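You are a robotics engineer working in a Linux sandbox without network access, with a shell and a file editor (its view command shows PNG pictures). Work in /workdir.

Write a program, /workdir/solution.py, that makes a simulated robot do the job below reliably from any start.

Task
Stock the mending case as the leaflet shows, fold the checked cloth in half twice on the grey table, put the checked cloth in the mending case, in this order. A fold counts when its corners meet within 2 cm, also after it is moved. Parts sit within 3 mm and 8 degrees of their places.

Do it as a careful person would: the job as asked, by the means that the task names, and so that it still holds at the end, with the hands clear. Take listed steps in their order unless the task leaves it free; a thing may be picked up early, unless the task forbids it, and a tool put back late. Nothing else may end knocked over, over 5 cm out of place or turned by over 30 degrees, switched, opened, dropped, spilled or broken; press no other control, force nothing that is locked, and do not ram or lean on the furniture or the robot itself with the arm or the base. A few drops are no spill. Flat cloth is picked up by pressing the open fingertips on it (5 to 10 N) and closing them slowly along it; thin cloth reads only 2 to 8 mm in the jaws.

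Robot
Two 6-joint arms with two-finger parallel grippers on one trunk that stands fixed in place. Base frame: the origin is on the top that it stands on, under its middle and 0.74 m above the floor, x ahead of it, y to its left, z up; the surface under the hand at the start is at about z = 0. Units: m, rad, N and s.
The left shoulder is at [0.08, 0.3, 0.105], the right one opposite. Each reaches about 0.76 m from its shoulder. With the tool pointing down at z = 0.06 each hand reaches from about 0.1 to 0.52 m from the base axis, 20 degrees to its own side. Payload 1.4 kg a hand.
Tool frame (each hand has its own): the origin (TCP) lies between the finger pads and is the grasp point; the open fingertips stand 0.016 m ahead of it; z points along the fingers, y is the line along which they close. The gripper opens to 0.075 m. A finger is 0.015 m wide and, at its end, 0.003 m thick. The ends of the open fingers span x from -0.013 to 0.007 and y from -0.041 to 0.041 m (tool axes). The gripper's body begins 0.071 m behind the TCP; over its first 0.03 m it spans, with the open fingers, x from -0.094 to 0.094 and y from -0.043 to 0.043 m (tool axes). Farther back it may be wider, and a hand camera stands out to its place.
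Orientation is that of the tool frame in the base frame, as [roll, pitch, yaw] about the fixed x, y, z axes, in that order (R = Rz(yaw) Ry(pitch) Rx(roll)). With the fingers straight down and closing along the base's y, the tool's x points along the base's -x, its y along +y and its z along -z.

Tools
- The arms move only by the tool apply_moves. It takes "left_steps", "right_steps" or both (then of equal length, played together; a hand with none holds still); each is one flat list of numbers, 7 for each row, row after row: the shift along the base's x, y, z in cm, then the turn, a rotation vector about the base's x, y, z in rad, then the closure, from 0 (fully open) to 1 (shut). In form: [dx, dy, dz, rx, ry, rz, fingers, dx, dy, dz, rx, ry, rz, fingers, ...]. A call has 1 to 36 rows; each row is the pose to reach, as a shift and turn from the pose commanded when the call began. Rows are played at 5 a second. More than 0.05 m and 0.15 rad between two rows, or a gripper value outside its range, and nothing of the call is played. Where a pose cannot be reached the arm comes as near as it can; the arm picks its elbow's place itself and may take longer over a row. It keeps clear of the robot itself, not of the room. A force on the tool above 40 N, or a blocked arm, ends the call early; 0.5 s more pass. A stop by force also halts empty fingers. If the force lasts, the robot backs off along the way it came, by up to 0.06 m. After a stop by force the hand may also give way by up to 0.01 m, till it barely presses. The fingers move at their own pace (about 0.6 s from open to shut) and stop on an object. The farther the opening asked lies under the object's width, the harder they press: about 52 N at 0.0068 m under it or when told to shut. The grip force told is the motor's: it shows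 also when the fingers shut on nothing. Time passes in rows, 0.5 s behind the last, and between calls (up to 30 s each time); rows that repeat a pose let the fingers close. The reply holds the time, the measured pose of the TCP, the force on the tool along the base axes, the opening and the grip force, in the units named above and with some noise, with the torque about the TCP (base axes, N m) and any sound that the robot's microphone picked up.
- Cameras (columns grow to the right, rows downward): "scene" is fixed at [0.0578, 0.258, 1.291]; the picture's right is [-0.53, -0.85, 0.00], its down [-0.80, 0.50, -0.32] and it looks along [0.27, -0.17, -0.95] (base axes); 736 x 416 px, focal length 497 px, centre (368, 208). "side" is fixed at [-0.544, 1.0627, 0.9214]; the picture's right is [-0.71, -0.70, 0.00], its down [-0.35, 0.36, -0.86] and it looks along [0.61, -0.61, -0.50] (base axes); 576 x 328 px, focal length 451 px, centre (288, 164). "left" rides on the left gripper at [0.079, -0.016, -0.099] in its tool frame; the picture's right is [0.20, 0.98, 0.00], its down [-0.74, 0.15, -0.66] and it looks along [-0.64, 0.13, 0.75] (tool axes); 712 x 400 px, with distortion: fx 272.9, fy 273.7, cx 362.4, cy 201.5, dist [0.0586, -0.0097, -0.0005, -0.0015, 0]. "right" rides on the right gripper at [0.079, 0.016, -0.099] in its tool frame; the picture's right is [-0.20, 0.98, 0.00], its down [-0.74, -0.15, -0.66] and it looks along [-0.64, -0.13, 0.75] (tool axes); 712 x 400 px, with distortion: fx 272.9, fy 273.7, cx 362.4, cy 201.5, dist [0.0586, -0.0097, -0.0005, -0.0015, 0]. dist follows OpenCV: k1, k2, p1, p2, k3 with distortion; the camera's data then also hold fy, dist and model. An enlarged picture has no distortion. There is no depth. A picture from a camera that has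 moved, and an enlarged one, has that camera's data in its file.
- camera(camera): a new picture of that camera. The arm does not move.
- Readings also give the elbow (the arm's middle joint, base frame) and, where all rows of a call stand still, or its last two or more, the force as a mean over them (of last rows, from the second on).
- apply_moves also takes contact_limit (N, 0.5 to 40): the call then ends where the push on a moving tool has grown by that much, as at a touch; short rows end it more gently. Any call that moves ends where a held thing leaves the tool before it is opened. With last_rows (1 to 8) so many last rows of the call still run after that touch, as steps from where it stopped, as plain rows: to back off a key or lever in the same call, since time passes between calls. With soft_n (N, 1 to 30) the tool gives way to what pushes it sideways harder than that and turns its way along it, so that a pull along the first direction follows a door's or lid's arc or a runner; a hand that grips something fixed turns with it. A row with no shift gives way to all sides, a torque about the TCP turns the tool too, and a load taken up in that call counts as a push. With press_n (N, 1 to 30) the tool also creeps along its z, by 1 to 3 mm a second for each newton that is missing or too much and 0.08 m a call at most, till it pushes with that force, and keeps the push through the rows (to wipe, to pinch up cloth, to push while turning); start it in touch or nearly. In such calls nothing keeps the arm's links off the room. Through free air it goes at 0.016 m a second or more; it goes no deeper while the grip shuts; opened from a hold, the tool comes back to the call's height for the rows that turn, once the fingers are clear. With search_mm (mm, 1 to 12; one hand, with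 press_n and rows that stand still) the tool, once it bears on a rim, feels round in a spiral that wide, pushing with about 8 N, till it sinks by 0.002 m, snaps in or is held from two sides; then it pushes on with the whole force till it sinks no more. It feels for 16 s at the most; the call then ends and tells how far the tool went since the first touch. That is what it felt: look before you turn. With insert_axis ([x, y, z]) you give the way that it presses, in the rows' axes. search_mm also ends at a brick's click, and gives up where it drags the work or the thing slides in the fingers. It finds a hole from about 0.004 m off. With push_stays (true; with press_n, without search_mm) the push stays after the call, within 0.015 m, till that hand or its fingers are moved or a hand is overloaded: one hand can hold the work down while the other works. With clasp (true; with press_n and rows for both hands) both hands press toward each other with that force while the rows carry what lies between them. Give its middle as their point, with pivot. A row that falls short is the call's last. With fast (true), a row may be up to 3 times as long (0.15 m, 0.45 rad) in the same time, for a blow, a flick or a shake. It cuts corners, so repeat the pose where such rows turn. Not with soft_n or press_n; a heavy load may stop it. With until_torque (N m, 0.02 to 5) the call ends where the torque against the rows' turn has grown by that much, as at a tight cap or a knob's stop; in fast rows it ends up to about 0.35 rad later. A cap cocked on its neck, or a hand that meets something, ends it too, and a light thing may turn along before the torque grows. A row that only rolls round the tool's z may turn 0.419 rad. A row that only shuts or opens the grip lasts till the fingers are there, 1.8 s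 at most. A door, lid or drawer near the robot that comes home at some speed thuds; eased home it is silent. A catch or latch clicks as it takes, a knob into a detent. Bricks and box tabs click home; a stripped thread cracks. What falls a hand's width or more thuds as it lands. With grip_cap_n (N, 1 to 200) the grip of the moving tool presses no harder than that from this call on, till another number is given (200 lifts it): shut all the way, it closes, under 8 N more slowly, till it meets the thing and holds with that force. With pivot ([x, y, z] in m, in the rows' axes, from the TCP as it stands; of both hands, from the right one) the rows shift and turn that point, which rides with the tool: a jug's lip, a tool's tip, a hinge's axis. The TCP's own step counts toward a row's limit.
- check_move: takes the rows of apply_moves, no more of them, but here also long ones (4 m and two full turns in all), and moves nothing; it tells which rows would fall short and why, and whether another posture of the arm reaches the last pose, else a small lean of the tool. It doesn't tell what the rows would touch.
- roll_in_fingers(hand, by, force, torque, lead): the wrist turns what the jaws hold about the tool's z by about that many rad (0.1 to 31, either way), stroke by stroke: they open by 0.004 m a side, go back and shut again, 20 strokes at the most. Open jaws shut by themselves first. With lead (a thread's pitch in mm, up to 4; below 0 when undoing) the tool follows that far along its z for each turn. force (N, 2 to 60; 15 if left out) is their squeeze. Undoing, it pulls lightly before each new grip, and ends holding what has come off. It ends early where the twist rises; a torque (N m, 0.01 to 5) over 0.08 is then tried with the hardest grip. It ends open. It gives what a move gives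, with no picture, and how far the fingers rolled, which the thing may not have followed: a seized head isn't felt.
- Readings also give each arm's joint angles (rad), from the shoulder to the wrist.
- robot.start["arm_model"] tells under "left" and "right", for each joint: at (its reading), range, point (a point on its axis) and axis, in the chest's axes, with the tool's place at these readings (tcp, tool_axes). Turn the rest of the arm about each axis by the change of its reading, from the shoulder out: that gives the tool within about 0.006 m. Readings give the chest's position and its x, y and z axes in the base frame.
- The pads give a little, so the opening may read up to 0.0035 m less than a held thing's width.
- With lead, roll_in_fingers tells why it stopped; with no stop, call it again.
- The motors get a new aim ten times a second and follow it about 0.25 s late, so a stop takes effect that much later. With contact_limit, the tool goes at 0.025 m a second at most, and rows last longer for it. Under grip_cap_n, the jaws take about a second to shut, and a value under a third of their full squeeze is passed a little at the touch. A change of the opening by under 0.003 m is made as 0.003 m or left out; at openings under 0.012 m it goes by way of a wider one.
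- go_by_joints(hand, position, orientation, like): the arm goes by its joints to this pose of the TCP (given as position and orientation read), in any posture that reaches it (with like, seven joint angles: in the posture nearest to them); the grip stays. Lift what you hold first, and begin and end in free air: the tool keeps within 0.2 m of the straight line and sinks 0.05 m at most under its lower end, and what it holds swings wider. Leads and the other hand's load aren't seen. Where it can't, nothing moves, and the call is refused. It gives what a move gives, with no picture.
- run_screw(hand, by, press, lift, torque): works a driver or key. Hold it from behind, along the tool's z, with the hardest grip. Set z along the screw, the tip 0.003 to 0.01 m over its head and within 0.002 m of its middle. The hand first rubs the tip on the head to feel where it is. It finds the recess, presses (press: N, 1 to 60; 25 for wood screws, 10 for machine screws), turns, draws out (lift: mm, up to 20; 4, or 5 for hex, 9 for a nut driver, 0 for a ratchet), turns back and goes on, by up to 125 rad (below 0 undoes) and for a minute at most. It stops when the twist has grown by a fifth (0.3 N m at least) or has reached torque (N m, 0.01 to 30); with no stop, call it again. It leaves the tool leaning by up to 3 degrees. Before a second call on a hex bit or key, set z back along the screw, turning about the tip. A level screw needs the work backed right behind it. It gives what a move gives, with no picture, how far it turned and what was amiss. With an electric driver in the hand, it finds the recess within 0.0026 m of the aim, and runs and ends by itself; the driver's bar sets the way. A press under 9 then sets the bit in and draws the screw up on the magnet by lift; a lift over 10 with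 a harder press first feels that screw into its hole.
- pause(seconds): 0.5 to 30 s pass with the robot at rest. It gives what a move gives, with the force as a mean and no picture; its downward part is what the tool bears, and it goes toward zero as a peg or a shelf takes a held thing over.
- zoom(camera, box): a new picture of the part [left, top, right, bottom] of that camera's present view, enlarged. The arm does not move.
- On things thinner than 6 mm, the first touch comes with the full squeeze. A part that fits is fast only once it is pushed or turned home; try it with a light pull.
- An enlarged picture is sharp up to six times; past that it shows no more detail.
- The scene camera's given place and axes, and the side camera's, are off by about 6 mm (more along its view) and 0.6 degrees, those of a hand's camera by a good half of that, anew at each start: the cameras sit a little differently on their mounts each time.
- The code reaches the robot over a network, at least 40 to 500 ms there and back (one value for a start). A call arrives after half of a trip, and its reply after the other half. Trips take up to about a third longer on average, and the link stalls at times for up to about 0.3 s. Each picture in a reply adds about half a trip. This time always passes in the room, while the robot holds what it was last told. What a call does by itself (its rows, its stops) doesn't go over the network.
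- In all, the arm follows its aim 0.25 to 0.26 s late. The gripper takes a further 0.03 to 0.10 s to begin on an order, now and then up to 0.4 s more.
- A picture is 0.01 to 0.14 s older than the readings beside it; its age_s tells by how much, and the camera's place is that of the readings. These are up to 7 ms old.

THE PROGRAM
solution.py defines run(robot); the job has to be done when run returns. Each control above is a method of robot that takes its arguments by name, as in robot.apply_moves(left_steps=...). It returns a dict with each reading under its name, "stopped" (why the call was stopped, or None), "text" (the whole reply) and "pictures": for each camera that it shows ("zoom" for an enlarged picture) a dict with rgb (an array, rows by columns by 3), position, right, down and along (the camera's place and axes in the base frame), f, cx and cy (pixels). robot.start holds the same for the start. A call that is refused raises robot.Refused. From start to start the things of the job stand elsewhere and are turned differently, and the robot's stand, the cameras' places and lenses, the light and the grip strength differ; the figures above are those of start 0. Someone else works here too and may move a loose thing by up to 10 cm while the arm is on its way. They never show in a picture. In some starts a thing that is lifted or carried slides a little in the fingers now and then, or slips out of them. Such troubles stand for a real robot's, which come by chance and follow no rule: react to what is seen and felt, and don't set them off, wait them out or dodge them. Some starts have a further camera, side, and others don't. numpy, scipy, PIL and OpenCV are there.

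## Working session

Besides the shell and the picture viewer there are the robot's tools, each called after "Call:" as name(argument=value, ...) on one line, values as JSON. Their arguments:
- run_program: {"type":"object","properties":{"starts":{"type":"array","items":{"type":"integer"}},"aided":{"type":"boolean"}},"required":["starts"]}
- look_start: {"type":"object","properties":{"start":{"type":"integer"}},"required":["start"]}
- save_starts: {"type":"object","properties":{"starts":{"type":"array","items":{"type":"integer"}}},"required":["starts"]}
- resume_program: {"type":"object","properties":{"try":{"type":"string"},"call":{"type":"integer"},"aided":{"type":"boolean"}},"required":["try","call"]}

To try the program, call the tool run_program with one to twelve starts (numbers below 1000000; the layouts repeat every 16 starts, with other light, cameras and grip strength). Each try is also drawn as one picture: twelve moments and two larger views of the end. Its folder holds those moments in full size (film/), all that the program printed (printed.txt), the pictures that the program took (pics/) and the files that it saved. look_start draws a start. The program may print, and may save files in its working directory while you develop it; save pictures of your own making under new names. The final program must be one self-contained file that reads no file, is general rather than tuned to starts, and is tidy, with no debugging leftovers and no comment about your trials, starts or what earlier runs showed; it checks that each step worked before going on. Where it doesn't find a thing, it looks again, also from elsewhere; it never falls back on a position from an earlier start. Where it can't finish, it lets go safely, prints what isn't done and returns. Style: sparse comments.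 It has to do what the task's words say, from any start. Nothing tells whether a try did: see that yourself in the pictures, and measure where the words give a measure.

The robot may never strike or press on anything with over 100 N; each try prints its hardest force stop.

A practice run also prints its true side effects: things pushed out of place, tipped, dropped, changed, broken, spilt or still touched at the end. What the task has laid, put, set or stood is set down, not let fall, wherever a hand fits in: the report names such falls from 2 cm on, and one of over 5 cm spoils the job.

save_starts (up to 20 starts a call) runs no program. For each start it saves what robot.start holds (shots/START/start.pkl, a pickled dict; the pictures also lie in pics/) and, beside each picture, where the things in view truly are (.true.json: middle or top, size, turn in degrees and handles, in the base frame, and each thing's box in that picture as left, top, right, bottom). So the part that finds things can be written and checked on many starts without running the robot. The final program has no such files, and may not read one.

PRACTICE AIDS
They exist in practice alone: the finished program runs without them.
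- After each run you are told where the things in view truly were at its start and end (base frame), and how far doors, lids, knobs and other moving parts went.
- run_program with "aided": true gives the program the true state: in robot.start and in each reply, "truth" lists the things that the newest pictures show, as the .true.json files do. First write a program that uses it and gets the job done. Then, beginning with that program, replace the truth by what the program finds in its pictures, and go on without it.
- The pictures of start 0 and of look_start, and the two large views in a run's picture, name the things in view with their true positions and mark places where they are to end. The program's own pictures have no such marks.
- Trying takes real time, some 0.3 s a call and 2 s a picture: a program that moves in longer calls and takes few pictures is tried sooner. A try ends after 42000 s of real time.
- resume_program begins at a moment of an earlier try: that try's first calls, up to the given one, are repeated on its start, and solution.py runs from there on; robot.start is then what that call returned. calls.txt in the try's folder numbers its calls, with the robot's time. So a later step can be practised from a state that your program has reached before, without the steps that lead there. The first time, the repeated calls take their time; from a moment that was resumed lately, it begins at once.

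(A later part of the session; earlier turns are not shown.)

```bash
cd /workdir && python3 - <<'E'
from ed import *
f='7_cloth.py'
sub(f,"""        def way_for(arm, spot):
            points = apply(motions, [middle + spot])[:, 0]
            yaws = heading(arm.outward(points.mean(0))) + heading(motions[:, :3, 0]) - turn / 2
            return arm.leaning(at_tip(points, hand_down(yaws)))

        def ease(ways):
            return min(min(arm.clearance(shifted(np.array(way), .004 * Z), 0, alone=True).min(), .006)
                       - .001 * norm(place(way[-1] - arm.root)) for arm, way in ways.items())

        ways = max(({arm: way_for(arm, spot) for arm, spot in team.items()} for team in teams), key=ease)
""","""        def way_for(arm, spot, twist):
            points = apply(motions, [middle + spot])[:, 0]
            yaws = heading(arm.outward(points.mean(0))) + heading(motions[:, :3, 0]) - turn / 2 + twist
            return np.array(arm.leaning(at_tip(points, hand_down(yaws))))

        def ease(ways):
            return min(min(arm.clearance(shifted(way, .012 * Z), 0, alone=True).min(), .014)
                       - .001 * round(norm(tip(way[-1]) - place(arm.root)), 3) for arm, way in ways.items())

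        ways = max(({arm: way_for(arm, spot, twist) for arm, spot in team.items()}
                    for twist in (0, .5, -.5, 1, -1) for team in teams), key=ease)
""")
sub(f,"self.beside + [.28, .125, 0]","self.beside + [.29, .125, 0]")
E
python3 bx.py x/c10.py && python3 -u mock.py 0 13 2 6 9; cat src/3_room.py
```

```text
2091 lines
== 0
15 26s  slide [0.3    0.1698 0.    ] -0.2 left right expect sheet [300. 170.] 0.00 [340. 340.] 0.93
31 60s  TIGHT r ['fold', 'make', 'until_held', 'pinch'] 4 [ 0.49 -0.02  0.03] own 186 range 0.34
32 62s  TIGHT r ['make', 'until_held', 'pinch', 'squeeze'] 4 [ 0.49 -0.02  0.03] own 176 range 0.26
33 66s  TIGHT r ['until_held', 'pinch', 'go', 'carry'] 8 [ 0.49 -0.01  0.03] own 178 range 0.27
68 155s  TIGHT r ['run', 'fold', 'arrange', 'slide'] 111 [0.47 0.25 0.02] own -11 range 0.16
71 165s  slide [0.29   0.1348 0.    ] 1.5708 right expect sheet [265. 122.] 1.57 [166. 333.] 1.00
79 183s  slide [0.29   0.1348 0.    ] 0.0 left expect sheet [290. 135.] 1.57 [166. 333.] 1.00
117 278s  slide [0.4443 0.1198 0.    ] 1.5708 left expect sheet [457. 120.] 1.57 [166. 166.] 1.00
122 286s  CRASH Trouble('the right arm has no free way') [('run', 2090), ('stow', 1976), ('travel', 1005)]
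== 13
5 3s  TIGHT r ['stand_aside', 'go_to_any', 'travel', 'follow'] -29 [ 0.15 -0.72  0.29] own 153 range 0.22
16 31s  slide [0.3  0.03 0.  ] -0.2 left right expect sheet [300.  30.] 0.00 [340. 340.] 0.93
67 154s  TIGHT l ['run', 'fold', 'arrange', 'slide'] 84 [0.49 0.13 0.17] own 4 range 0.53
70 164s  slide [ 0.29  -0.005  0.   ] 1.5708 left expect sheet [265. -18.] 1.57 [166. 333.] 1.00
78 180s  slide [ 0.29  -0.005  0.   ] 0.0 left expect sheet [290.  -5.] 1.57 [166. 333.] 1.00
113 268s  slide [ 0.3969 -0.0413  0.    ] 1.5708 right expect sheet [454. -48.] 1.57 [166. 166.] 1.00
121 286s  slide [ 0.3969 -0.0413  0.    ] 0.0 right expect sheet [397. -41.] 1.57 [166. 166.] 1.00
== 2
15 26s  slide [0.3  0.03 0.  ] -0.2 left right expect sheet [300.  30.] 0.00 [340. 340.] 0.93
71 166s  slide [ 0.29  -0.005  0.   ] 1.5708 left expect sheet [265. -18.] 1.57 [166. 333.] 1.00
79 182s  slide [ 0.29  -0.005  0.   ] 0.0 left expect sheet [290.  -5.] 1.57 [166. 333.] 1.00
114 271s  slide [ 0.3984 -0.1076  0.    ] 1.5708 right expect sheet [ 398. -108.] 1.57 [166. 166.] 1.00
== 6
15 27s  slide [0.3   0.168 0.   ] -0.2 left right expect sheet [300. 168.] 0.00 [340. 340.] 0.93
31 62s  TIGHT r ['fold', 'make', 'until_held', 'pinch'] 5 [ 0.49 -0.02  0.03] own 185 range 0.33
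32 64s  TIGHT r ['make', 'until_held', 'pinch', 'squeeze'] 5 [ 0.49 -0.02  0.03] own 174 range 0.25
33 68s  TIGHT r ['until_held', 'pinch', 'go', 'carry'] 9 [ 0.49 -0.02  0.03] own 177 range 0.26
67 155s  TIGHT l ['run', 'fold', 'arrange', 'slide'] 97 [0.52 0.32 0.18] own 2 range 0.08
69 164s  TIGHT l ['fold', 'arrange', 'slide', 'carry'] 191 [0.17 0.15 0.1 ] own 4 range 0.08
70 166s  slide [0.29  0.133 0.   ] 1.5708 left expect sheet [265. 120.] 1.57 [166. 333.] 1.00
78 184s  slide [0.29  0.133 0.   ] 0.0 left expect sheet [290. 133.] 1.57 [166. 333.] 1.00
106 258s  CRASH Trouble('there is no room to slide the cloth') [('run', 2090), ('arrange', 1946), ('slide', 1926)]
== 9
15 26s  slide [0.3  0.03 0.  ] -0.2 left right expect sheet [300.  30.] 0.00 [340. 340.] 0.93
69 158s  slide [ 0.29  -0.005  0.   ] 1.5708 left expect sheet [265. -18.] 1.57 [166. 333.] 1.00
77 175s  slide [ 0.29  -0.005  0.   ] 0.0 left expect sheet [290.  -5.] 1.57 [166. 333.] 1.00
90 203s  TIGHT r ['fold', 'make', 'until_held', 'pinch'] 2 [ 0.42 -0.22  0.05] own 209 range 0.58
91 205s  TIGHT r ['make', 'until_held', 'pinch', 'squeeze'] 0 [ 0.43 -0.22  0.04] own 207 range 0.53
92 209s  TIGHT r ['until_held', 'pinch', 'go', 'carry'] 3 [ 0.43 -0.22  0.05] own 208 range 0.55
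112 264s  slide [ 0.434 -0.076  0.   ] 1.5708 right expect sheet [447. -76.] 1.57 [166. 166.] 1.00


# --------------------------------------------------------------- obstacles

def box_distance(points, low, high):
    beyond = np.maximum(np.subtract(low, points), points - high)
    return norm(np.maximum(beyond, 0)) + np.minimum(beyond.max(-1), 0)


def rod_distance(points, foot, axis, radius, length):
    along = (points - foot) @ axis
    aside = np.sqrt(np.maximum(((points - foot) ** 2).sum(-1) - along ** 2, 0)) - radius
    beyond = np.maximum(-along, along - length)
    return (np.hypot(np.maximum(aside, 0), np.maximum(beyond, 0))
            + np.minimum(np.maximum(aside, beyond), 0))


def body_distance(points):
    """Distance to the robot's fixed parts."""
    near = [rod_distance(points, np.array([-.015, 0, 0]), Z, .05, .1),
            rod_distance(points, np.array([-.015, 0, .05]), unit(Z - .15 * X), .04, .9)]
    near += [box_distance(points - flat(place(root)), [-.036, -.1, 0], [.036, .1, .075]) for root in ROOTS.values()]
    return np.min(near, 0)


def self_clearance(side, joints, balls):
    """Room between a hand and the robot's body, its own shoulder and its upper arm."""
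    frames = links(ROOTS[side], joints)
    shoulder = ROOTS[side] @ pose(0 * Z, rot(np.outer(joints[:, 0], Z)))
    points = [apply(frame, balls[:, :3]) for frame in
              (frames[3], inverse(shoulder) @ frames[3], inverse(frames[0]) @ frames[3])]
    near = [body_distance(points[0]),
            box_distance(points[1], [-.04, -.03, -.03], [.06, .03, .027]),
            box_distance(points[2], [-.044, -.026, -.03], [.044, .026, .264])]
    return (np.min(near, 0) - balls[:, 3]).min(-1)


def case_distance(points):
    """Distance to the case, for points in its frame."""
    mirrored = np.stack([points[..., 0], abs(points[..., 1]), points[..., 2]], -1)
    boxes = [([CASE_FRONT, -1, 0], [TRAY_FRONT, CASE_SIDE, BOARD]),
             ([TRAY_FRONT, -1, 0], [CASE_BACK, CASE_SIDE, TRAY_FLOOR]),
             ([TRAY_FRONT, -1, 0], [TRAY_FRONT + WALL, CASE_SIDE, WALL_TOP]),
             ([CASE_BACK - WALL, -1, 0], [CASE_BACK, CASE_SIDE, WALL_TOP]),
             ([TRAY_FRONT, CASE_SIDE - WALL, 0], [CASE_BACK, CASE_SIDE, WALL_TOP])]
    radii = {'needle tube': .0115, 'thimble': .007, **dict.fromkeys(THREADS, .003)}
    return np.min([box_distance(mirrored, *box) for box in boxes]
                  + [rod_distance(points, flat(np.array(SEATS[name][:3])), Z, radius, SEATS[name][2])
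                     for name, radius in radii.items()], 0)


TABLE_HALF = np.array([.4, .6, 0])
LEAFLET = np.array([[0, .21, 0], [0, -.21, 0], [.098, -.21, .285], [.098, .21, .285]])


def best_fitting(merit, *stages):
    """Grid search for x, y and yaw, each stage round the best of the one before."""
    best = np.zeros(3)
    for axes in stages:
        states = best + grid(*axes)
        merits = np.concatenate([merit(planar(some)) for some in np.array_split(states, 20)])
        best = states[merits.argmax()]
    return planar(best), merits.max()


def find_table(view):
    points, tangents = border(rectangle(-TABLE_HALF[0], TABLE_HALF[0], TABLE_HALF[1], 0), 50)

    def merit(frames):
        agreement, shown = alignment(view, apply(frames, points), tangents)
        return (agreement * shown).mean(1)
    return best_fitting(merit, (np.arange(.15, .4, .005), span(.26, .005), [0]),
                        (span(.006, .002), span(.006, .002), span(.015, .005)))


def find_leaflet(view):
    points, tangents = border(LEAFLET, 14)
    inward = unit(np.cross(np.cross(tangents, LEAFLET.mean(0) - points), tangents))
    light = np.log(view.soft.mean(2) + 10)
    drawings = grid([.3], np.linspace(-.17, .17, 9), np.linspace(.04, .2, 5))
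    drawings[:, 0] = drawings[:, 2] * LEAFLET[2, 0] / LEAFLET[2, 2]

    def merit(frames):
        inner, outer = (view.project(apply(frames, points + k * inward)) for k in (.004, -.008))
        step = np.clip((lookup(light, inner) - lookup(light, outer)) / .2, -1, 1)
        drawn = lookup(view.colour('wood') * view.free, view.project(apply(frames, drawings))).mean(1)
        return (step * view.shows(outer)).mean(1) + np.minimum(drawn, .25)
    return best_fitting(merit, (np.arange(.4, .7, .007), span(.6, .012), span(.3, .04)),
                        (span(.008, .002), span(.012, .002), span(.04, .01)))


class Room:
    """What stands where, as far as it has been seen."""

    def __init__(self):
        self.table = self.leaflet = self.case = None
        self.parts = []

    def on_table(self, points, margin=0.):
        return (abs(apply(inverse(self.table), points)) < TABLE_HALF - margin)[..., :2].all(-1)

    def far_distance(self, points):
        """Distance to the leaflet and to the walls that may stand behind and beside the table."""
        local = apply(inverse(self.table), points)
        walls = np.minimum(TABLE_HALF[0] - local[..., 0], TABLE_HALF[1] + .04 - abs(local[..., 1]))
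        if self.leaflet is None:
            return walls
        local = apply(inverse(self.leaflet), points)
        slope = unit(LEAFLET[2] - LEAFLET[1])
        local[..., 0] = local[..., 0] * slope[2] - local[..., 2] * slope[0]
        return np.minimum(walls, box_distance(local, [0, -.21, -1], [.15, .21, .29]))

    def distance(self, points, without=None):
        near = self.far_distance(points)
        low = points[..., 2] < .12
        things = [part.distance(points[low]) for part in self.parts if part is not without]
        if self.case is not None:
            things.append(case_distance(apply(inverse(self.case), points[low])))
        near[low] = np.min([near[low]] + things, 0)
        return near

    def in_sight(self, part, eyes):
        """From which places nothing stands before the part."""
        rays = part.middle + unit(eyes - part.middle)[:, None] * np.arange(.02, .16, .01)[:, None]
        return np.minimum(self.distance(rays, part), body_distance(rays)).min(1) > .008

    def free_spots(self, step):
        spots = apply(self.table, grid(span(TABLE_HALF[0], step), span(TABLE_HALF[1], step), [0]))
        near = [self.far_distance(spots), body_distance(spots), case_distance(apply(inverse(self.case), spots))]
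        return spots[np.min(near, 0) > .002]
```

```bash
cd /workdir; ls x old
```

```text
old:
7_cloth_v1.py
an1.py
an2.py
ba1.py
ba2.py
ba3.py
ba4.py
dev.py
e1.py
e2.py
e3.py
e4.py
e5.py
kin.py
t_self.py

x:
_ids.py
c1.py
c10.py
c2.py
c3.py
c4.py
c5.py
c6.py
c7.py
c8.py
c9.py
cal.py
clib.py
drape.py
erase.py
flip.py
fric.py
osc.py
peek.py
stock.py
```

```bash
cd /workdir && python3 - <<'E'
from ed import *
f='7_cloth.py'
between(f,"    def towing(self, drift, turn):","def find_sheet",'''    def arc(self, drift, turn):
        """Closely spaced motions that drift and turn the cloth evenly; the drift turns along with the cloth."""
        middle = place(self.frame)
        shares = np.pad(np.linspace(0, 1, int((norm(drift) + .11 * abs(turn)) / .011) + 2), 2, 'edge')
        chords = (shares * np.sinc(shares * turn / 2 / PI))[:, None] * (rot(np.outer(shares * turn / 2, Z)) @ drift)
        return pose(middle + chords, rot(np.outer(shares * turn, Z))) @ pose(-middle)

    def tows(self, drift, turn):
        """Spots by which to tow the cloth so that friction turns it as asked, each with the drift that fits it."""
        middle = place(self.frame)
        rests, spots = (self.points(spare) - middle for spare in (-.01, -.035))
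        drifts = drift + grid(span(.24, .01), span(.24, .01), [0])
        drags = unit(drifts[:, None] + turn * np.cross(Z, rests))
        force, moment = drags.mean(1), np.cross(rests, drags)[..., 2:].mean(1)
        off_line = abs(force @ np.cross(Z, spots).T - moment) / (norm(force)[:, None] + 1e-6)
        misfit = norm(drifts - drift)[:, None] + 5 * off_line + .2 * abs(unit(force) @ spots.T - .04)
        return zip(misfit.min(0), middle + spots, drifts[misfit.argmin(0)])


''')
between(f,"    def slide(self, goal, turn):","    def arrange",'''    def slides(self, goal, turn):
        """Fingertip spots, drift and turn of slides toward the goal, best first. An open cloth needs both hands."""
        rig, sheet, middle = self.rig, self.sheet, place(self.sheet.frame)
        choices = []
        for part in (turn, turn / 2, 0):
            drift, left_over = rot(-part / 2 * Z) @ (goal - middle) / np.sinc(part / 2 / PI), .2 * abs(turn - part)
            if sheet.size.min() > .7 * CLOTH:
                choices += [(left_over + abs(ahead), {rig.left: middle + [ahead, .115, 0], rig.right: middle + [ahead, -.115, 0]},
                             drift, part) for ahead in (0, -.05, .05)]
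            else:
                choices += [(left_over + misfit + .01 * norm(spot - place(arm.root)), {arm: spot}, fitting, part)
                            for misfit, spot, fitting in sheet.tows(drift, part) for arm in rig.arms]
        return [choice[1:] for choice in sorted(choices, key=lambda choice: choice[0])]

    def plan_slide(self, goal, turn):
        def room_round(points):
            return np.minimum(self.room.distance(points), body_distance(points)).min()

        def way_for(arm, points, turns):
            for twist in (0, .5, -.5, 1, -1):
                yaws = heading(arm.outward(points.mean(0))) + turns - turns.mean() + twist
                way = np.array(arm.leaning(at_tip(points, hand_down(yaws))))
                if arm.clearance(shifted(way, .01 * Z), 0, alone=True).min() > .012:
                    return way

        area = self.sheet.points() + .005 * Z
        for spots, drift, part in self.slides(goal, turn):
            motions = self.sheet.arc(drift, part)
            tracks = {arm: apply(motions, [spot])[:, 0] for arm, spot in spots.items()}
            if any(abs(norm(flat(track - place(arm.root))) - .39).max() > .2 for arm, track in tracks.items()):
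                continue
            if room_round(apply(motions, area)) < min(room_round(area) - .005, .005):
                continue
            ways = {arm: way_for(arm, track, heading(motions[:, :3, 0])) for arm, track in tracks.items()}
            if all(way is not None for way in ways.values()):
                return motions, ways
        raise Trouble('there is no room to slide the cloth')

    def slide(self, goal, turn):
        """Slide the cloth along an arc under the fingertips. Returns the turn that was made."""
        rig = self.rig
        motions, ways = self.plan_slide(goal, turn)
        for arm in rig.arms:
            if arm not in ways:
                arm.stand_aside(apply(motions[::4], self.sheet.points(.05)).reshape(-1, 3))
        for arm, way in ways.items():
            arm.set_opening(0)
            arm.travel(arm.raised(way[0], .05))
        rig.carry({arm: [shifted(way[0], .01 * Z)] for arm, way in ways.items()})
        rig.play({arm: ([arm.pressing(tool, min(2 * row, 3)) for row, tool in enumerate(way)], None)
                  for arm, way in ways.items()})
        rig.carry({arm: [shifted(way[-1], .05 * Z)] for arm, way in ways.items()})
        self.sheet.frame = motions[-1] @ self.sheet.frame
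        dev('slide', goal, turn, *[arm.side for arm in ways], *[tip(w[[0, -1]])[:, :2].round(2).ravel() for w in ways.values()], 'expect', self.sheet)  #D
        return heading(motions[-1, :3, 0])

''')
sub(f,"""            self.slide(goal, turn)
            side = rot(.8 * turn * Z) @ side
""","""            side = rot(.8 * self.slide(goal, turn) * Z) @ side
""")
sub(f,"self.beside + [.29, .125, 0]","self.beside + [.28, .125, 0]")
sub(f,"""            return frame @ at_tip([inward, 0, height] + gap / 2 * turn @ X, turn @ hand_down(-PI / 2))
""","""            return frame @ at_tip([inward, 0, height] + gap / 2 * turn @ X, turn @ hand_down(-PI / 2, .3))
""")
E
python3 bx.py x/c10.py && time python3 -u mock.py 0 13 2 6 9
```

```text
2116 lines
== 0
15 26s  slide [0.3    0.1698 0.    ] -0.2 left right [0.36 0.33 0.32 0.28] [0.36 0.1  0.28 0.06] expect sheet [300. 170.] 0.00 [340. 340.] 0.93
31 60s  TIGHT r ['fold', 'make', 'until_held', 'pinch'] 4 [ 0.49 -0.02  0.03] own 186 range 0.34
32 62s  TIGHT r ['make', 'until_held', 'pinch', 'squeeze'] 4 [ 0.49 -0.02  0.03] own 176 range 0.26
33 66s  TIGHT r ['until_held', 'pinch', 'go', 'carry'] 8 [ 0.49 -0.01  0.03] own 178 range 0.27
68 154s  TIGHT l ['run', 'fold', 'arrange', 'slide'] 4 [0.6  0.24 0.17] own 132 range 0.27
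71 165s  slide [0.28   0.1348 0.    ] 1.5708 left [0.42 0.1  0.43 0.41] expect sheet [325. 358.] 1.57 [166. 333.] 1.00
82 191s  slide [0.28   0.1348 0.    ] 0.0 left [0.31 0.31 0.26 0.09] expect sheet [270. 135.] 1.57 [166. 333.] 1.00
120 286s  slide [0.4443 0.1198 0.    ] 1.5708 left [0.31 0.09 0.49 0.08] expect sheet [444. 120.] 1.57 [166. 166.] 1.00
129 303s  TIGHT r ['<module>', 'run', 'stow', 'squeeze'] 11 [ 0.42 -0.02  0.04] own 228 range 0.9
== 13
5 3s  TIGHT r ['stand_aside', 'go_to_any', 'travel', 'follow'] -29 [ 0.15 -0.72  0.29] own 153 range 0.22
16 31s  slide [0.3  0.03 0.  ] -0.2 left right [0.32 0.17 0.32 0.14] [ 0.32 -0.06  0.28 -0.08] expect sheet [300.  30.] 0.00 [340. 340.] 0.93
67 153s  TIGHT l ['run', 'fold', 'arrange', 'slide'] 83 [0.49 0.13 0.17] own 2 range 0.53
70 164s  slide [ 0.28  -0.005  0.   ] 1.5708 left [0.41 0.2  0.13 0.03] expect sheet [261. -11.] 1.57 [166. 333.] 1.00
78 180s  slide [ 0.28  -0.005  0.   ] 0.0 left [0.3  0.   0.32 0.01] expect sheet [280.  -5.] 1.57 [166. 333.] 1.00
113 268s  slide [ 0.3969 -0.0413  0.    ] 1.5708 right [ 0.32 -0.05  0.49 -0.11] expect sheet [442. -60.] 1.57 [166. 166.] 1.00
121 284s  slide [ 0.3969 -0.0413  0.    ] 0.0 right [ 0.41 -0.05  0.37 -0.03] expect sheet [397. -41.] 1.57 [166. 166.] 1.00
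130 300s  TIGHT r ['<module>', 'run', 'stow', 'squeeze'] 11 [ 0.38 -0.18  0.04] own 171 range 1.03
== 2
15 26s  slide [0.3  0.03 0.  ] -0.2 left right [0.32 0.11 0.32 0.14] [ 0.32 -0.12  0.28 -0.08] expect sheet [300.  30.] 0.00 [340. 340.] 0.93
68 156s  TIGHT l ['run', 'fold', 'arrange', 'slide'] 86 [0.48 0.12 0.17] own 10 range 0.49
71 166s  slide [ 0.28  -0.005  0.   ] 1.5708 left [0.41 0.2  0.13 0.03] expect sheet [261. -11.] 1.57 [166. 333.] 1.00
81 184s  slide [ 0.28  -0.005  0.   ] 0.0 right [0.3  0.   0.32 0.01] expect sheet [280.  -5.] 1.57 [166. 333.] 1.00
116 273s  slide [ 0.3984 -0.1076  0.    ] 1.5708 right [ 0.32 -0.    0.39 -0.16] expect sheet [ 398. -108.] 1.57 [166. 166.] 1.00
125 290s  TIGHT r ['<module>', 'run', 'stow', 'squeeze'] 11 [ 0.38 -0.24  0.04] own 138 range 1.0
== 6
15 27s  slide [0.3   0.168 0.   ] -0.2 left right [0.36 0.33 0.32 0.28] [0.36 0.1  0.28 0.06] expect sheet [300. 168.] 0.00 [340. 340.] 0.93
31 62s  TIGHT r ['fold', 'make', 'until_held', 'pinch'] 5 [ 0.49 -0.02  0.03] own 185 range 0.33
32 64s  TIGHT r ['make', 'until_held', 'pinch', 'squeeze'] 5 [ 0.49 -0.02  0.03] own 174 range 0.25
33 68s  TIGHT r ['until_held', 'pinch', 'go', 'carry'] 9 [ 0.49 -0.02  0.03] own 177 range 0.26
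69 161s  slide [0.28  0.133 0.   ] 1.5708 left [0.34 0.29 0.21 0.2 ] expect sheet [291. 158.] 0.79 [166. 333.] 1.00
77 176s  TIGHT r ['run', 'fold', 'arrange', 'slide'] 131 [0.16 0.08 0.09] own 7 range 0.12
79 183s  slide [0.28  0.133 0.   ] 0.7854 right [0.19 0.25 0.12 0.09] expect sheet [255.  91.] 1.57 [166. 333.] 1.00
89 203s  slide [0.28  0.133 0.   ] 0.0 left [0.27 0.11 0.29 0.15] expect sheet [280. 133.] 1.57 [166. 333.] 1.00
126 298s  slide [0.4348 0.118  0.    ] 1.5708 left [0.32 0.08 0.5  0.06] expect sheet [448. 105.] 1.57 [166. 166.] 1.00
133 313s  TIGHT r ['stow', 'settle', 'quiver', 'follow'] 7 [ 0.43 -0.02  0.03] own 223 range 0.8
135 318s  TIGHT r ['<module>', 'run', 'stow', 'squeeze'] 4 [ 0.43 -0.02  0.03] own 228 range 0.91
== 9
15 26s  slide [0.3  0.03 0.  ] -0.2 left right [0.35 0.14 0.32 0.14] [ 0.35 -0.09  0.28 -0.08] expect sheet [300.  30.] 0.00 [340. 340.] 0.93
69 158s  slide [ 0.28  -0.005  0.   ] 1.5708 left [0.41 0.2  0.13 0.03] expect sheet [261. -11.] 1.57 [166. 333.] 1.00
77 175s  slide [ 0.28  -0.005  0.   ] 0.0 left [0.3  0.   0.32 0.01] expect sheet [280.  -5.] 1.57 [166. 333.] 1.00
90 203s  TIGHT r ['fold', 'make', 'until_held', 'pinch'] 3 [ 0.41 -0.22  0.05] own 210 range 0.61
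91 205s  TIGHT r ['make', 'until_held', 'pinch', 'squeeze'] 1 [ 0.42 -0.22  0.05] own 208 range 0.57
92 209s  TIGHT r ['until_held', 'pinch', 'go', 'carry'] 3 [ 0.42 -0.22  0.05] own 209 range 0.58
112 263s  slide [ 0.434 -0.076  0.   ] 1.5708 right [ 0.32 -0.04  0.47 -0.12] expect sheet [434. -76.] 1.57 [166. 166.] 1.00
121 280s  TIGHT r ['<module>', 'run', 'stow', 'squeeze'] 11 [ 0.41 -0.21  0.04] own 185 range 0.97
real	0m11.907s
user	0m14.467s
sys	0m0.301s
```

```bash
cd /workdir && sed -i 's/, .2 \* abs(turn - part)/, .12 * abs(turn - part)/' src/7_cloth.py && python3 bx.py x/c10.py && python3 -u mock.py 0 | cut -c1-170
```

```text
2116 lines
== 0
15 26s  slide [0.3    0.1698 0.    ] -0.2 left right [0.36 0.33 0.32 0.28] [0.36 0.1  0.28 0.06] expect sheet [300. 170.] 0.00 [340. 340.] 0.93
31 60s  TIGHT r ['fold', 'make', 'until_held', 'pinch'] 4 [ 0.49 -0.02  0.03] own 186 range 0.34
32 62s  TIGHT r ['make', 'until_held', 'pinch', 'squeeze'] 4 [ 0.49 -0.02  0.03] own 176 range 0.26
33 66s  TIGHT r ['until_held', 'pinch', 'go', 'carry'] 8 [ 0.49 -0.01  0.03] own 178 range 0.27
70 161s  slide [0.28   0.1348 0.    ] 1.5708 left [0.34 0.19 0.24 0.15] expect sheet [270. 165.] 0.00 [166. 333.] 1.00
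80 186s  slide [0.28   0.1348 0.    ] 1.5708 left [0.31 0.03 0.49 0.31] expect sheet [363. 268.] 1.57 [166. 333.] 1.00
88 207s  slide [0.28   0.1348 0.    ] 0.0 left [0.35 0.25 0.27 0.11] expect sheet [280. 135.] 1.57 [166. 333.] 1.00
125 301s  slide [0.4443 0.1198 0.    ] 1.5708 left [0.32 0.09 0.5  0.08] expect sheet [451. 126.] 1.57 [166. 166.] 1.00
```

Call:
run_program(starts=[6,9,13,29,2,0], aided=true)

```text
start 6: the program ran to its end; ended at 173 s after 109 calls; force stops 0; side effects: none; picture: runs/043_start6/film.png
truly, at the start (base frame, m): cotton spool middle [0.381, -0.362, 0.017], turned -148.0 degrees; cotton spool middle [0.199, -0.219, 0.017], turned 176.0 degrees; cotton spool middle [0.358, -0.48, 0.017], turned -150.0 degrees; cotton spool middle [0.137, -0.377, 0.017], turned 28.0 degrees; cotton spool middle [0.444, -0.449, 0.017], turned 179.0 degrees; pin pot middle [0.237, -0.303, 0.013], turned 19.0 degrees; thimble middle [0.129, -0.243, 0.011], turned -41.0 degrees; needle tube middle [0.496, -0.3, 0.031], turned -67.0 degrees; tape measure middle [0.555, -0.318, 0.008], turned -37.0 degrees; checked cloth middle [0.4, 0.235, 0.001], its own corners [[0.222, 0.401, 0.002], [0.237, 0.067, 0.001], [0.569, 0.076, 0.001], [0.554, 0.409, 0.001]], 100% lying open; grey table top [0.348, 0.08, 0.0], turned -90.0 degrees; mending case top [0.441, -0.142, 0.005], turned -90.0 degrees; mending case middle [0.398, -0.142, 0.017], turned -90.0 degrees; mending kit leaflet middle [0.666, 0.253, 0.143], turned -89.0 degrees
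truly, at the end (base frame, m): cotton spool middle [0.381, -0.362, 0.017], turned -148.0 degrees; cotton spool middle [0.199, -0.219, 0.017], turned 176.0 degrees; cotton spool middle [0.358, -0.48, 0.017], turned -150.0 degrees; cotton spool middle [0.137, -0.377, 0.017], turned 28.0 degrees; pin pot middle [0.237, -0.303, 0.013], turned 19.0 degrees; thimble middle [0.129, -0.243, 0.011], turned -41.0 degrees; needle tube middle [0.496, -0.3, 0.031], turned -67.0 degrees; tape measure middle [0.555, -0.318, 0.008], turned -37.0 degrees; checked cloth middle [0.312, 0.19, 0.004], its own corners [[0.139, 0.26, 0.001], [0.374, 0.024, 0.001], [0.373, 0.025, 0.007], [0.141, 0.252, 0.008]], 48% lying open; grey table top [0.348, 0.08, 0.0], turned -90.0 degrees; mending case top [0.441, -0.142, 0.005], turned -90.0 degrees

start 9: the program ran to its end; ended at 333 s after 171 calls; force stops 0; side effects: none; picture: runs/043_start9/film.png
truly, at the start (base frame, m): cotton spool middle [0.367, -0.557, 0.017], turned -92.0 degrees; cotton spool middle [0.422, -0.606, 0.017], turned 103.0 degrees; cotton spool middle [0.454, -0.67, 0.017], turned 170.0 degrees; cotton spool middle [0.14, -0.508, 0.017], turned 2.0 degrees; cotton spool middle [0.188, -0.489, 0.017], turned 12.0 degrees; pin pot middle [0.661, -0.443, 0.013], turned 84.0 degrees; thimble middle [0.395, -0.515, 0.011], turned 91.0 degrees; needle tube middle [0.45, -0.559, 0.031], turned -173.0 degrees; tape measure middle [0.298, -0.525, 0.008], turned -175.0 degrees; checked cloth middle [0.336, 0.042, 0.001], its own corners [[0.105, 0.118, 0.002], [0.256, -0.179, 0.001], [0.555, -0.034, 0.001], [0.404, 0.264, 0.001]], 100% lying open; grey table top [0.348, -0.12, 0.0], turned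 -90.0 degrees; mending case top [0.441, -0.342, 0.005], turned -90.0 degrees; mending kit leaflet middle [0.66, 0.069, 0.143], turned -92.0 degrees; mending case middle [0.398, -0.342, 0.017], turned -90.0 degrees
truly, at the end (base frame, m): cotton spool middle [0.367, -0.557, 0.017], turned -92.0 degrees; cotton spool middle [0.422, -0.606, 0.017], turned 103.0 degrees; cotton spool middle [0.454, -0.67, 0.017], turned 170.0 degrees; cotton spool middle [0.14, -0.508, 0.017], turned 2.0 degrees; cotton spool middle [0.188, -0.489, 0.017], turned 12.0 degrees; pin pot middle [0.661, -0.443, 0.013], turned 84.0 degrees; thimble middle [0.395, -0.515, 0.011], turned 91.0 degrees; needle tube middle [0.45, -0.559, 0.031], turned -173.0 degrees; tape measure middle [0.298, -0.525, 0.008], turned -175.0 degrees; checked cloth middle [0.438, -0.337, 0.01], its own corners [[0.522, -0.254, 0.006], [0.511, -0.265, 0.011], [0.523, -0.267, 0.02], [0.516, -0.265, 0.006]], 26% lying open; grey table top [0.348, -0.12, 0.0], turned -90.0 degrees; mending case top [0.441, -0.342, 0.005], turned -90.0 degrees; mending kit leaflet middle [0.66, 0.069, 0.143], turned -92.0 degrees; mending case middle [0.398, -0.342, 0.017], turned -90.0 degrees

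start 13: the program ran to its end; ended at 234 s after 131 calls; force stops 0; side effects: pressing cloth is still touched; picture: runs/043_start13/film.png
truly, at the start (base frame, m): cotton spool middle [0.056, -0.473, 0.017], turned -27.0 degrees; cotton spool middle [0.288, -0.62, 0.017], turned 107.0 degrees; cotton spool middle [0.468, -0.498, 0.017], turned 150.0 degrees; cotton spool middle [0.14, -0.47, 0.017], turned 128.0 degrees; cotton spool middle [0.198, -0.545, 0.017], turned -156.0 degrees; pin pot middle [0.396, -0.567, 0.013], turned 113.0 degrees; thimble middle [0.585, -0.343, 0.011], turned 150.0 degrees; needle tube middle [0.487, -0.581, 0.031], turned -117.0 degrees; tape measure middle [0.256, -0.475, 0.008], turned 70.0 degrees; checked cloth middle [0.334, 0.066, 0.001], its own corners [[0.168, 0.244, 0.002], [0.159, -0.089, 0.001], [0.491, -0.105, 0.001], [0.5, 0.229, 0.001]], 100% lying open; grey table top [0.298, -0.07, 0.0], turned -90.0 degrees; mending case top [0.391, -0.292, 0.005], turned -90.0 degrees; mending kit leaflet middle [0.613, 0.055, 0.143], turned -87.0 degrees
truly, at the end (base frame, m): cotton spool middle [0.056, -0.473, 0.017], turned -27.0 degrees; cotton spool middle [0.288, -0.62, 0.017], turned 107.0 degrees; cotton spool middle [0.468, -0.498, 0.017], turned 150.0 degrees; cotton spool middle [0.14, -0.47, 0.017], turned 128.0 degrees; cotton spool middle [0.198, -0.545, 0.017], turned -156.0 degrees; pin pot middle [0.396, -0.567, 0.013], turned 113.0 degrees; thimble middle [0.585, -0.343, 0.011], turned 150.0 degrees; needle tube middle [0.487, -0.581, 0.031], turned -117.0 degrees; tape measure middle [0.256, -0.475, 0.008], turned 70.0 degrees; checked cloth middle [0.315, 0.035, 0.019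], its own corners [[0.418, -0.008, 0.001], [0.346, -0.06, 0.047], [0.349, -0.068, 0.048], [0.404, -0.012, 0.001]], 27% lying open; grey table top [0.298, -0.07, 0.0], turned -90.0 degrees; mending case top [0.391, -0.292, 0.005], turned -90.0 degrees; mending case middle [0.348, -0.292, 0.017], turned -90.0 degrees; mending kit leaflet middle [0.613, 0.055, 0.143], turned -87.0 degrees

start 29: the program ran to its end; ended at 242 s after 138 calls; force stops 0; side effects: pressing cloth is still touched; picture: runs/043_start29/film.png
truly, at the start (base frame, m): cotton spool middle [0.056, -0.473, 0.017], turned -27.0 degrees; cotton spool middle [0.288, -0.62, 0.017], turned 107.0 degrees; cotton spool middle [0.468, -0.498, 0.017], turned 150.0 degrees; cotton spool middle [0.14, -0.47, 0.017], turned 128.0 degrees; cotton spool middle [0.198, -0.545, 0.017], turned -156.0 degrees; pin pot middle [0.396, -0.567, 0.013], turned 113.0 degrees; thimble middle [0.585, -0.343, 0.011], turned 150.0 degrees; needle tube middle [0.487, -0.581, 0.031], turned -117.0 degrees; tape measure middle [0.256, -0.475, 0.008], turned 70.0 degrees; checked cloth middle [0.334, 0.066, 0.001], its own corners [[0.168, 0.244, 0.002], [0.159, -0.089, 0.001], [0.491, -0.105, 0.001], [0.5, 0.229, 0.001]], 100% lying open; grey table top [0.298, -0.07, 0.0], turned -90.0 degrees; mending case top [0.391, -0.292, 0.005], turned -90.0 degrees; mending kit leaflet middle [0.613, 0.055, 0.143], turned -87.0 degrees
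truly, at the end (base frame, m): cotton spool middle [0.056, -0.473, 0.017], turned -27.0 degrees; cotton spool middle [0.288, -0.62, 0.017], turned 107.0 degrees; cotton spool middle [0.468, -0.498, 0.017], turned 150.0 degrees; cotton spool middle [0.14, -0.47, 0.017], turned 128.0 degrees; cotton spool middle [0.198, -0.545, 0.017], turned -156.0 degrees; pin pot middle [0.396, -0.567, 0.013], turned 113.0 degrees; thimble middle [0.585, -0.343, 0.011], turned 150.0 degrees; needle tube middle [0.487, -0.581, 0.031], turned -117.0 degrees; tape measure middle [0.256, -0.475, 0.008], turned 70.0 degrees; checked cloth middle [0.346, -0.01, 0.014], its own corners [[0.459, -0.099, 0.001], [0.356, -0.084, 0.046], [0.355, -0.088, 0.053], [0.413, -0.084, 0.001]], 32% lying open; grey table top [0.298, -0.07, 0.0], turned -90.0 degrees; mending case top [0.391, -0.292, 0.005], turned -90.0 degrees; mending case middle [0.348, -0.292, 0.017], turned -90.0 degrees; mending kit leaflet middle [0.613, 0.055, 0.143], turned -87.0 degrees

start 2: the program ran to its end; ended at 305 s after 184 calls; force stops 0; side effects: none; picture: runs/043_start2/film.png
truly, at the start (base frame, m): cotton spool middle [0.306, -0.59, 0.017], turned 42.0 degrees; cotton spool middle [0.118, -0.582, 0.017], turned -128.0 degrees; cotton spool middle [0.396, -0.587, 0.017], turned -150.0 degrees; cotton spool middle [-0.015, -0.398, 0.017], turned 23.0 degrees; cotton spool middle [0.114, -0.524, 0.017], turned 66.0 degrees; pin pot middle [0.403, -0.642, 0.013], turned 72.0 degrees; thimble middle [0.24, -0.616, 0.011], turned 137.0 degrees; needle tube middle [0.537, -0.478, 0.031], turned -17.0 degrees; tape measure middle [0.127, -0.659, 0.008], turned 171.0 degrees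; checked cloth middle [0.277, -0.04, 0.001], its own corners [[0.059, 0.07, 0.002], [0.166, -0.246, 0.001], [0.483, -0.146, 0.001], [0.377, 0.17, 0.001]], 100% lying open; grey table top [0.298, -0.17, 0.0], turned -90.0 degrees; mending case top [0.391, -0.392, 0.005], turned -90.0 degrees; mending case middle [0.348, -0.392, 0.017], turned -90.0 degrees; mending kit leaflet middle [0.613, -0.023, 0.143], turned -88.0 degrees
truly, at the end (base frame, m): cotton spool middle [0.306, -0.59, 0.017], turned 42.0 degrees; cotton spool middle [0.118, -0.582, 0.017], turned -128.0 degrees; cotton spool middle [0.396, -0.587, 0.017], turned -150.0 degrees; cotton spool middle [-0.015, -0.398, 0.017], turned 23.0 degrees; cotton spool middle [0.114, -0.524, 0.017], turned 66.0 degrees; pin pot middle [0.403, -0.642, 0.013], turned 72.0 degrees; thimble middle [0.24, -0.616, 0.011], turned 137.0 degrees; needle tube middle [0.537, -0.478, 0.031], turned -17.0 degrees; tape measure middle [0.127, -0.659, 0.008], turned 171.0 degrees; checked cloth middle [0.383, -0.378, 0.012], its own corners [[0.468, -0.287, 0.006], [0.46, -0.324, 0.009], [0.468, -0.323, 0.015], [0.463, -0.307, 0.006]], 26% lying open; grey table top [0.298, -0.17, 0.0], turned -90.0 degrees; mending case top [0.391, -0.392, 0.005], turned -90.0 degrees; mending case middle [0.348, -0.392, 0.017], turned -90.0 degrees; mending kit leaflet middle [0.613, -0.023, 0.143], turned -88.0 degrees

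start 0: the program ran to its end; ended at 479 s after 220 calls; force stops 0; side effects: none; picture: runs/043_start0/film.png
truly, at the start (base frame, m): cotton spool middle [0.608, -0.289, 0.017], turned -85.0 degrees; cotton spool middle [0.57, -0.341, 0.017], turned -99.0 degrees; cotton spool middle [0.171, -0.197, 0.017], turned 55.0 degrees; cotton spool middle [0.337, -0.315, 0.017], turned 88.0 degrees; cotton spool middle [0.617, -0.213, 0.017], turned -111.0 degrees; pin pot middle [0.293, -0.381, 0.013], turned 149.0 degrees; thimble middle [0.333, -0.47, 0.011], turned -112.0 degrees; needle tube middle [0.398, -0.299, 0.031], turned 33.0 degrees; tape measure middle [0.475, -0.467, 0.008], turned -158.0 degrees; checked cloth middle [0.386, 0.232, 0.001], its own corners [[0.227, 0.417, 0.002], [0.205, 0.084, 0.001], [0.536, 0.055, 0.001], [0.559, 0.388, 0.001]], 100% lying open; grey table top [0.348, 0.08, 0.0], turned -90.0 degrees; mending case top [0.441, -0.142, 0.005], turned -90.0 degrees; mending case middle [0.398, -0.142, 0.017], turned -90.0 degrees; mending kit leaflet middle [0.647, 0.203, 0.143], turned -90.0 degrees
truly, at the end (base frame, m): cotton spool middle [0.608, -0.289, 0.017], turned -85.0 degrees; cotton spool middle [0.57, -0.341, 0.017], turned -99.0 degrees; cotton spool middle [0.171, -0.197, 0.017], turned 55.0 degrees; cotton spool middle [0.337, -0.315, 0.017], turned 88.0 degrees; cotton spool middle [0.617, -0.213, 0.017], turned -111.0 degrees; pin pot middle [0.293, -0.381, 0.013], turned 149.0 degrees; thimble middle [0.333, -0.47, 0.011], turned -112.0 degrees; needle tube middle [0.398, -0.299, 0.031], turned 33.0 degrees; tape measure middle [0.475, -0.467, 0.008], turned -158.0 degrees; checked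 cloth middle [0.448, -0.146, 0.01], its own corners [[0.533, -0.067, 0.007], [0.533, -0.079, 0.01], [0.517, -0.074, 0.016], [0.524, -0.078, 0.006]], 26% lying open; grey table top [0.348, 0.08, 0.0], turned -90.0 degrees; mending case top [0.441, -0.142, 0.005], turned -90.0 degrees; mending kit leaflet middle [0.647, 0.203, 0.143], turned -90.0 degrees; mending case middle [0.398, -0.142, 0.017], turned -90.0 degrees
```

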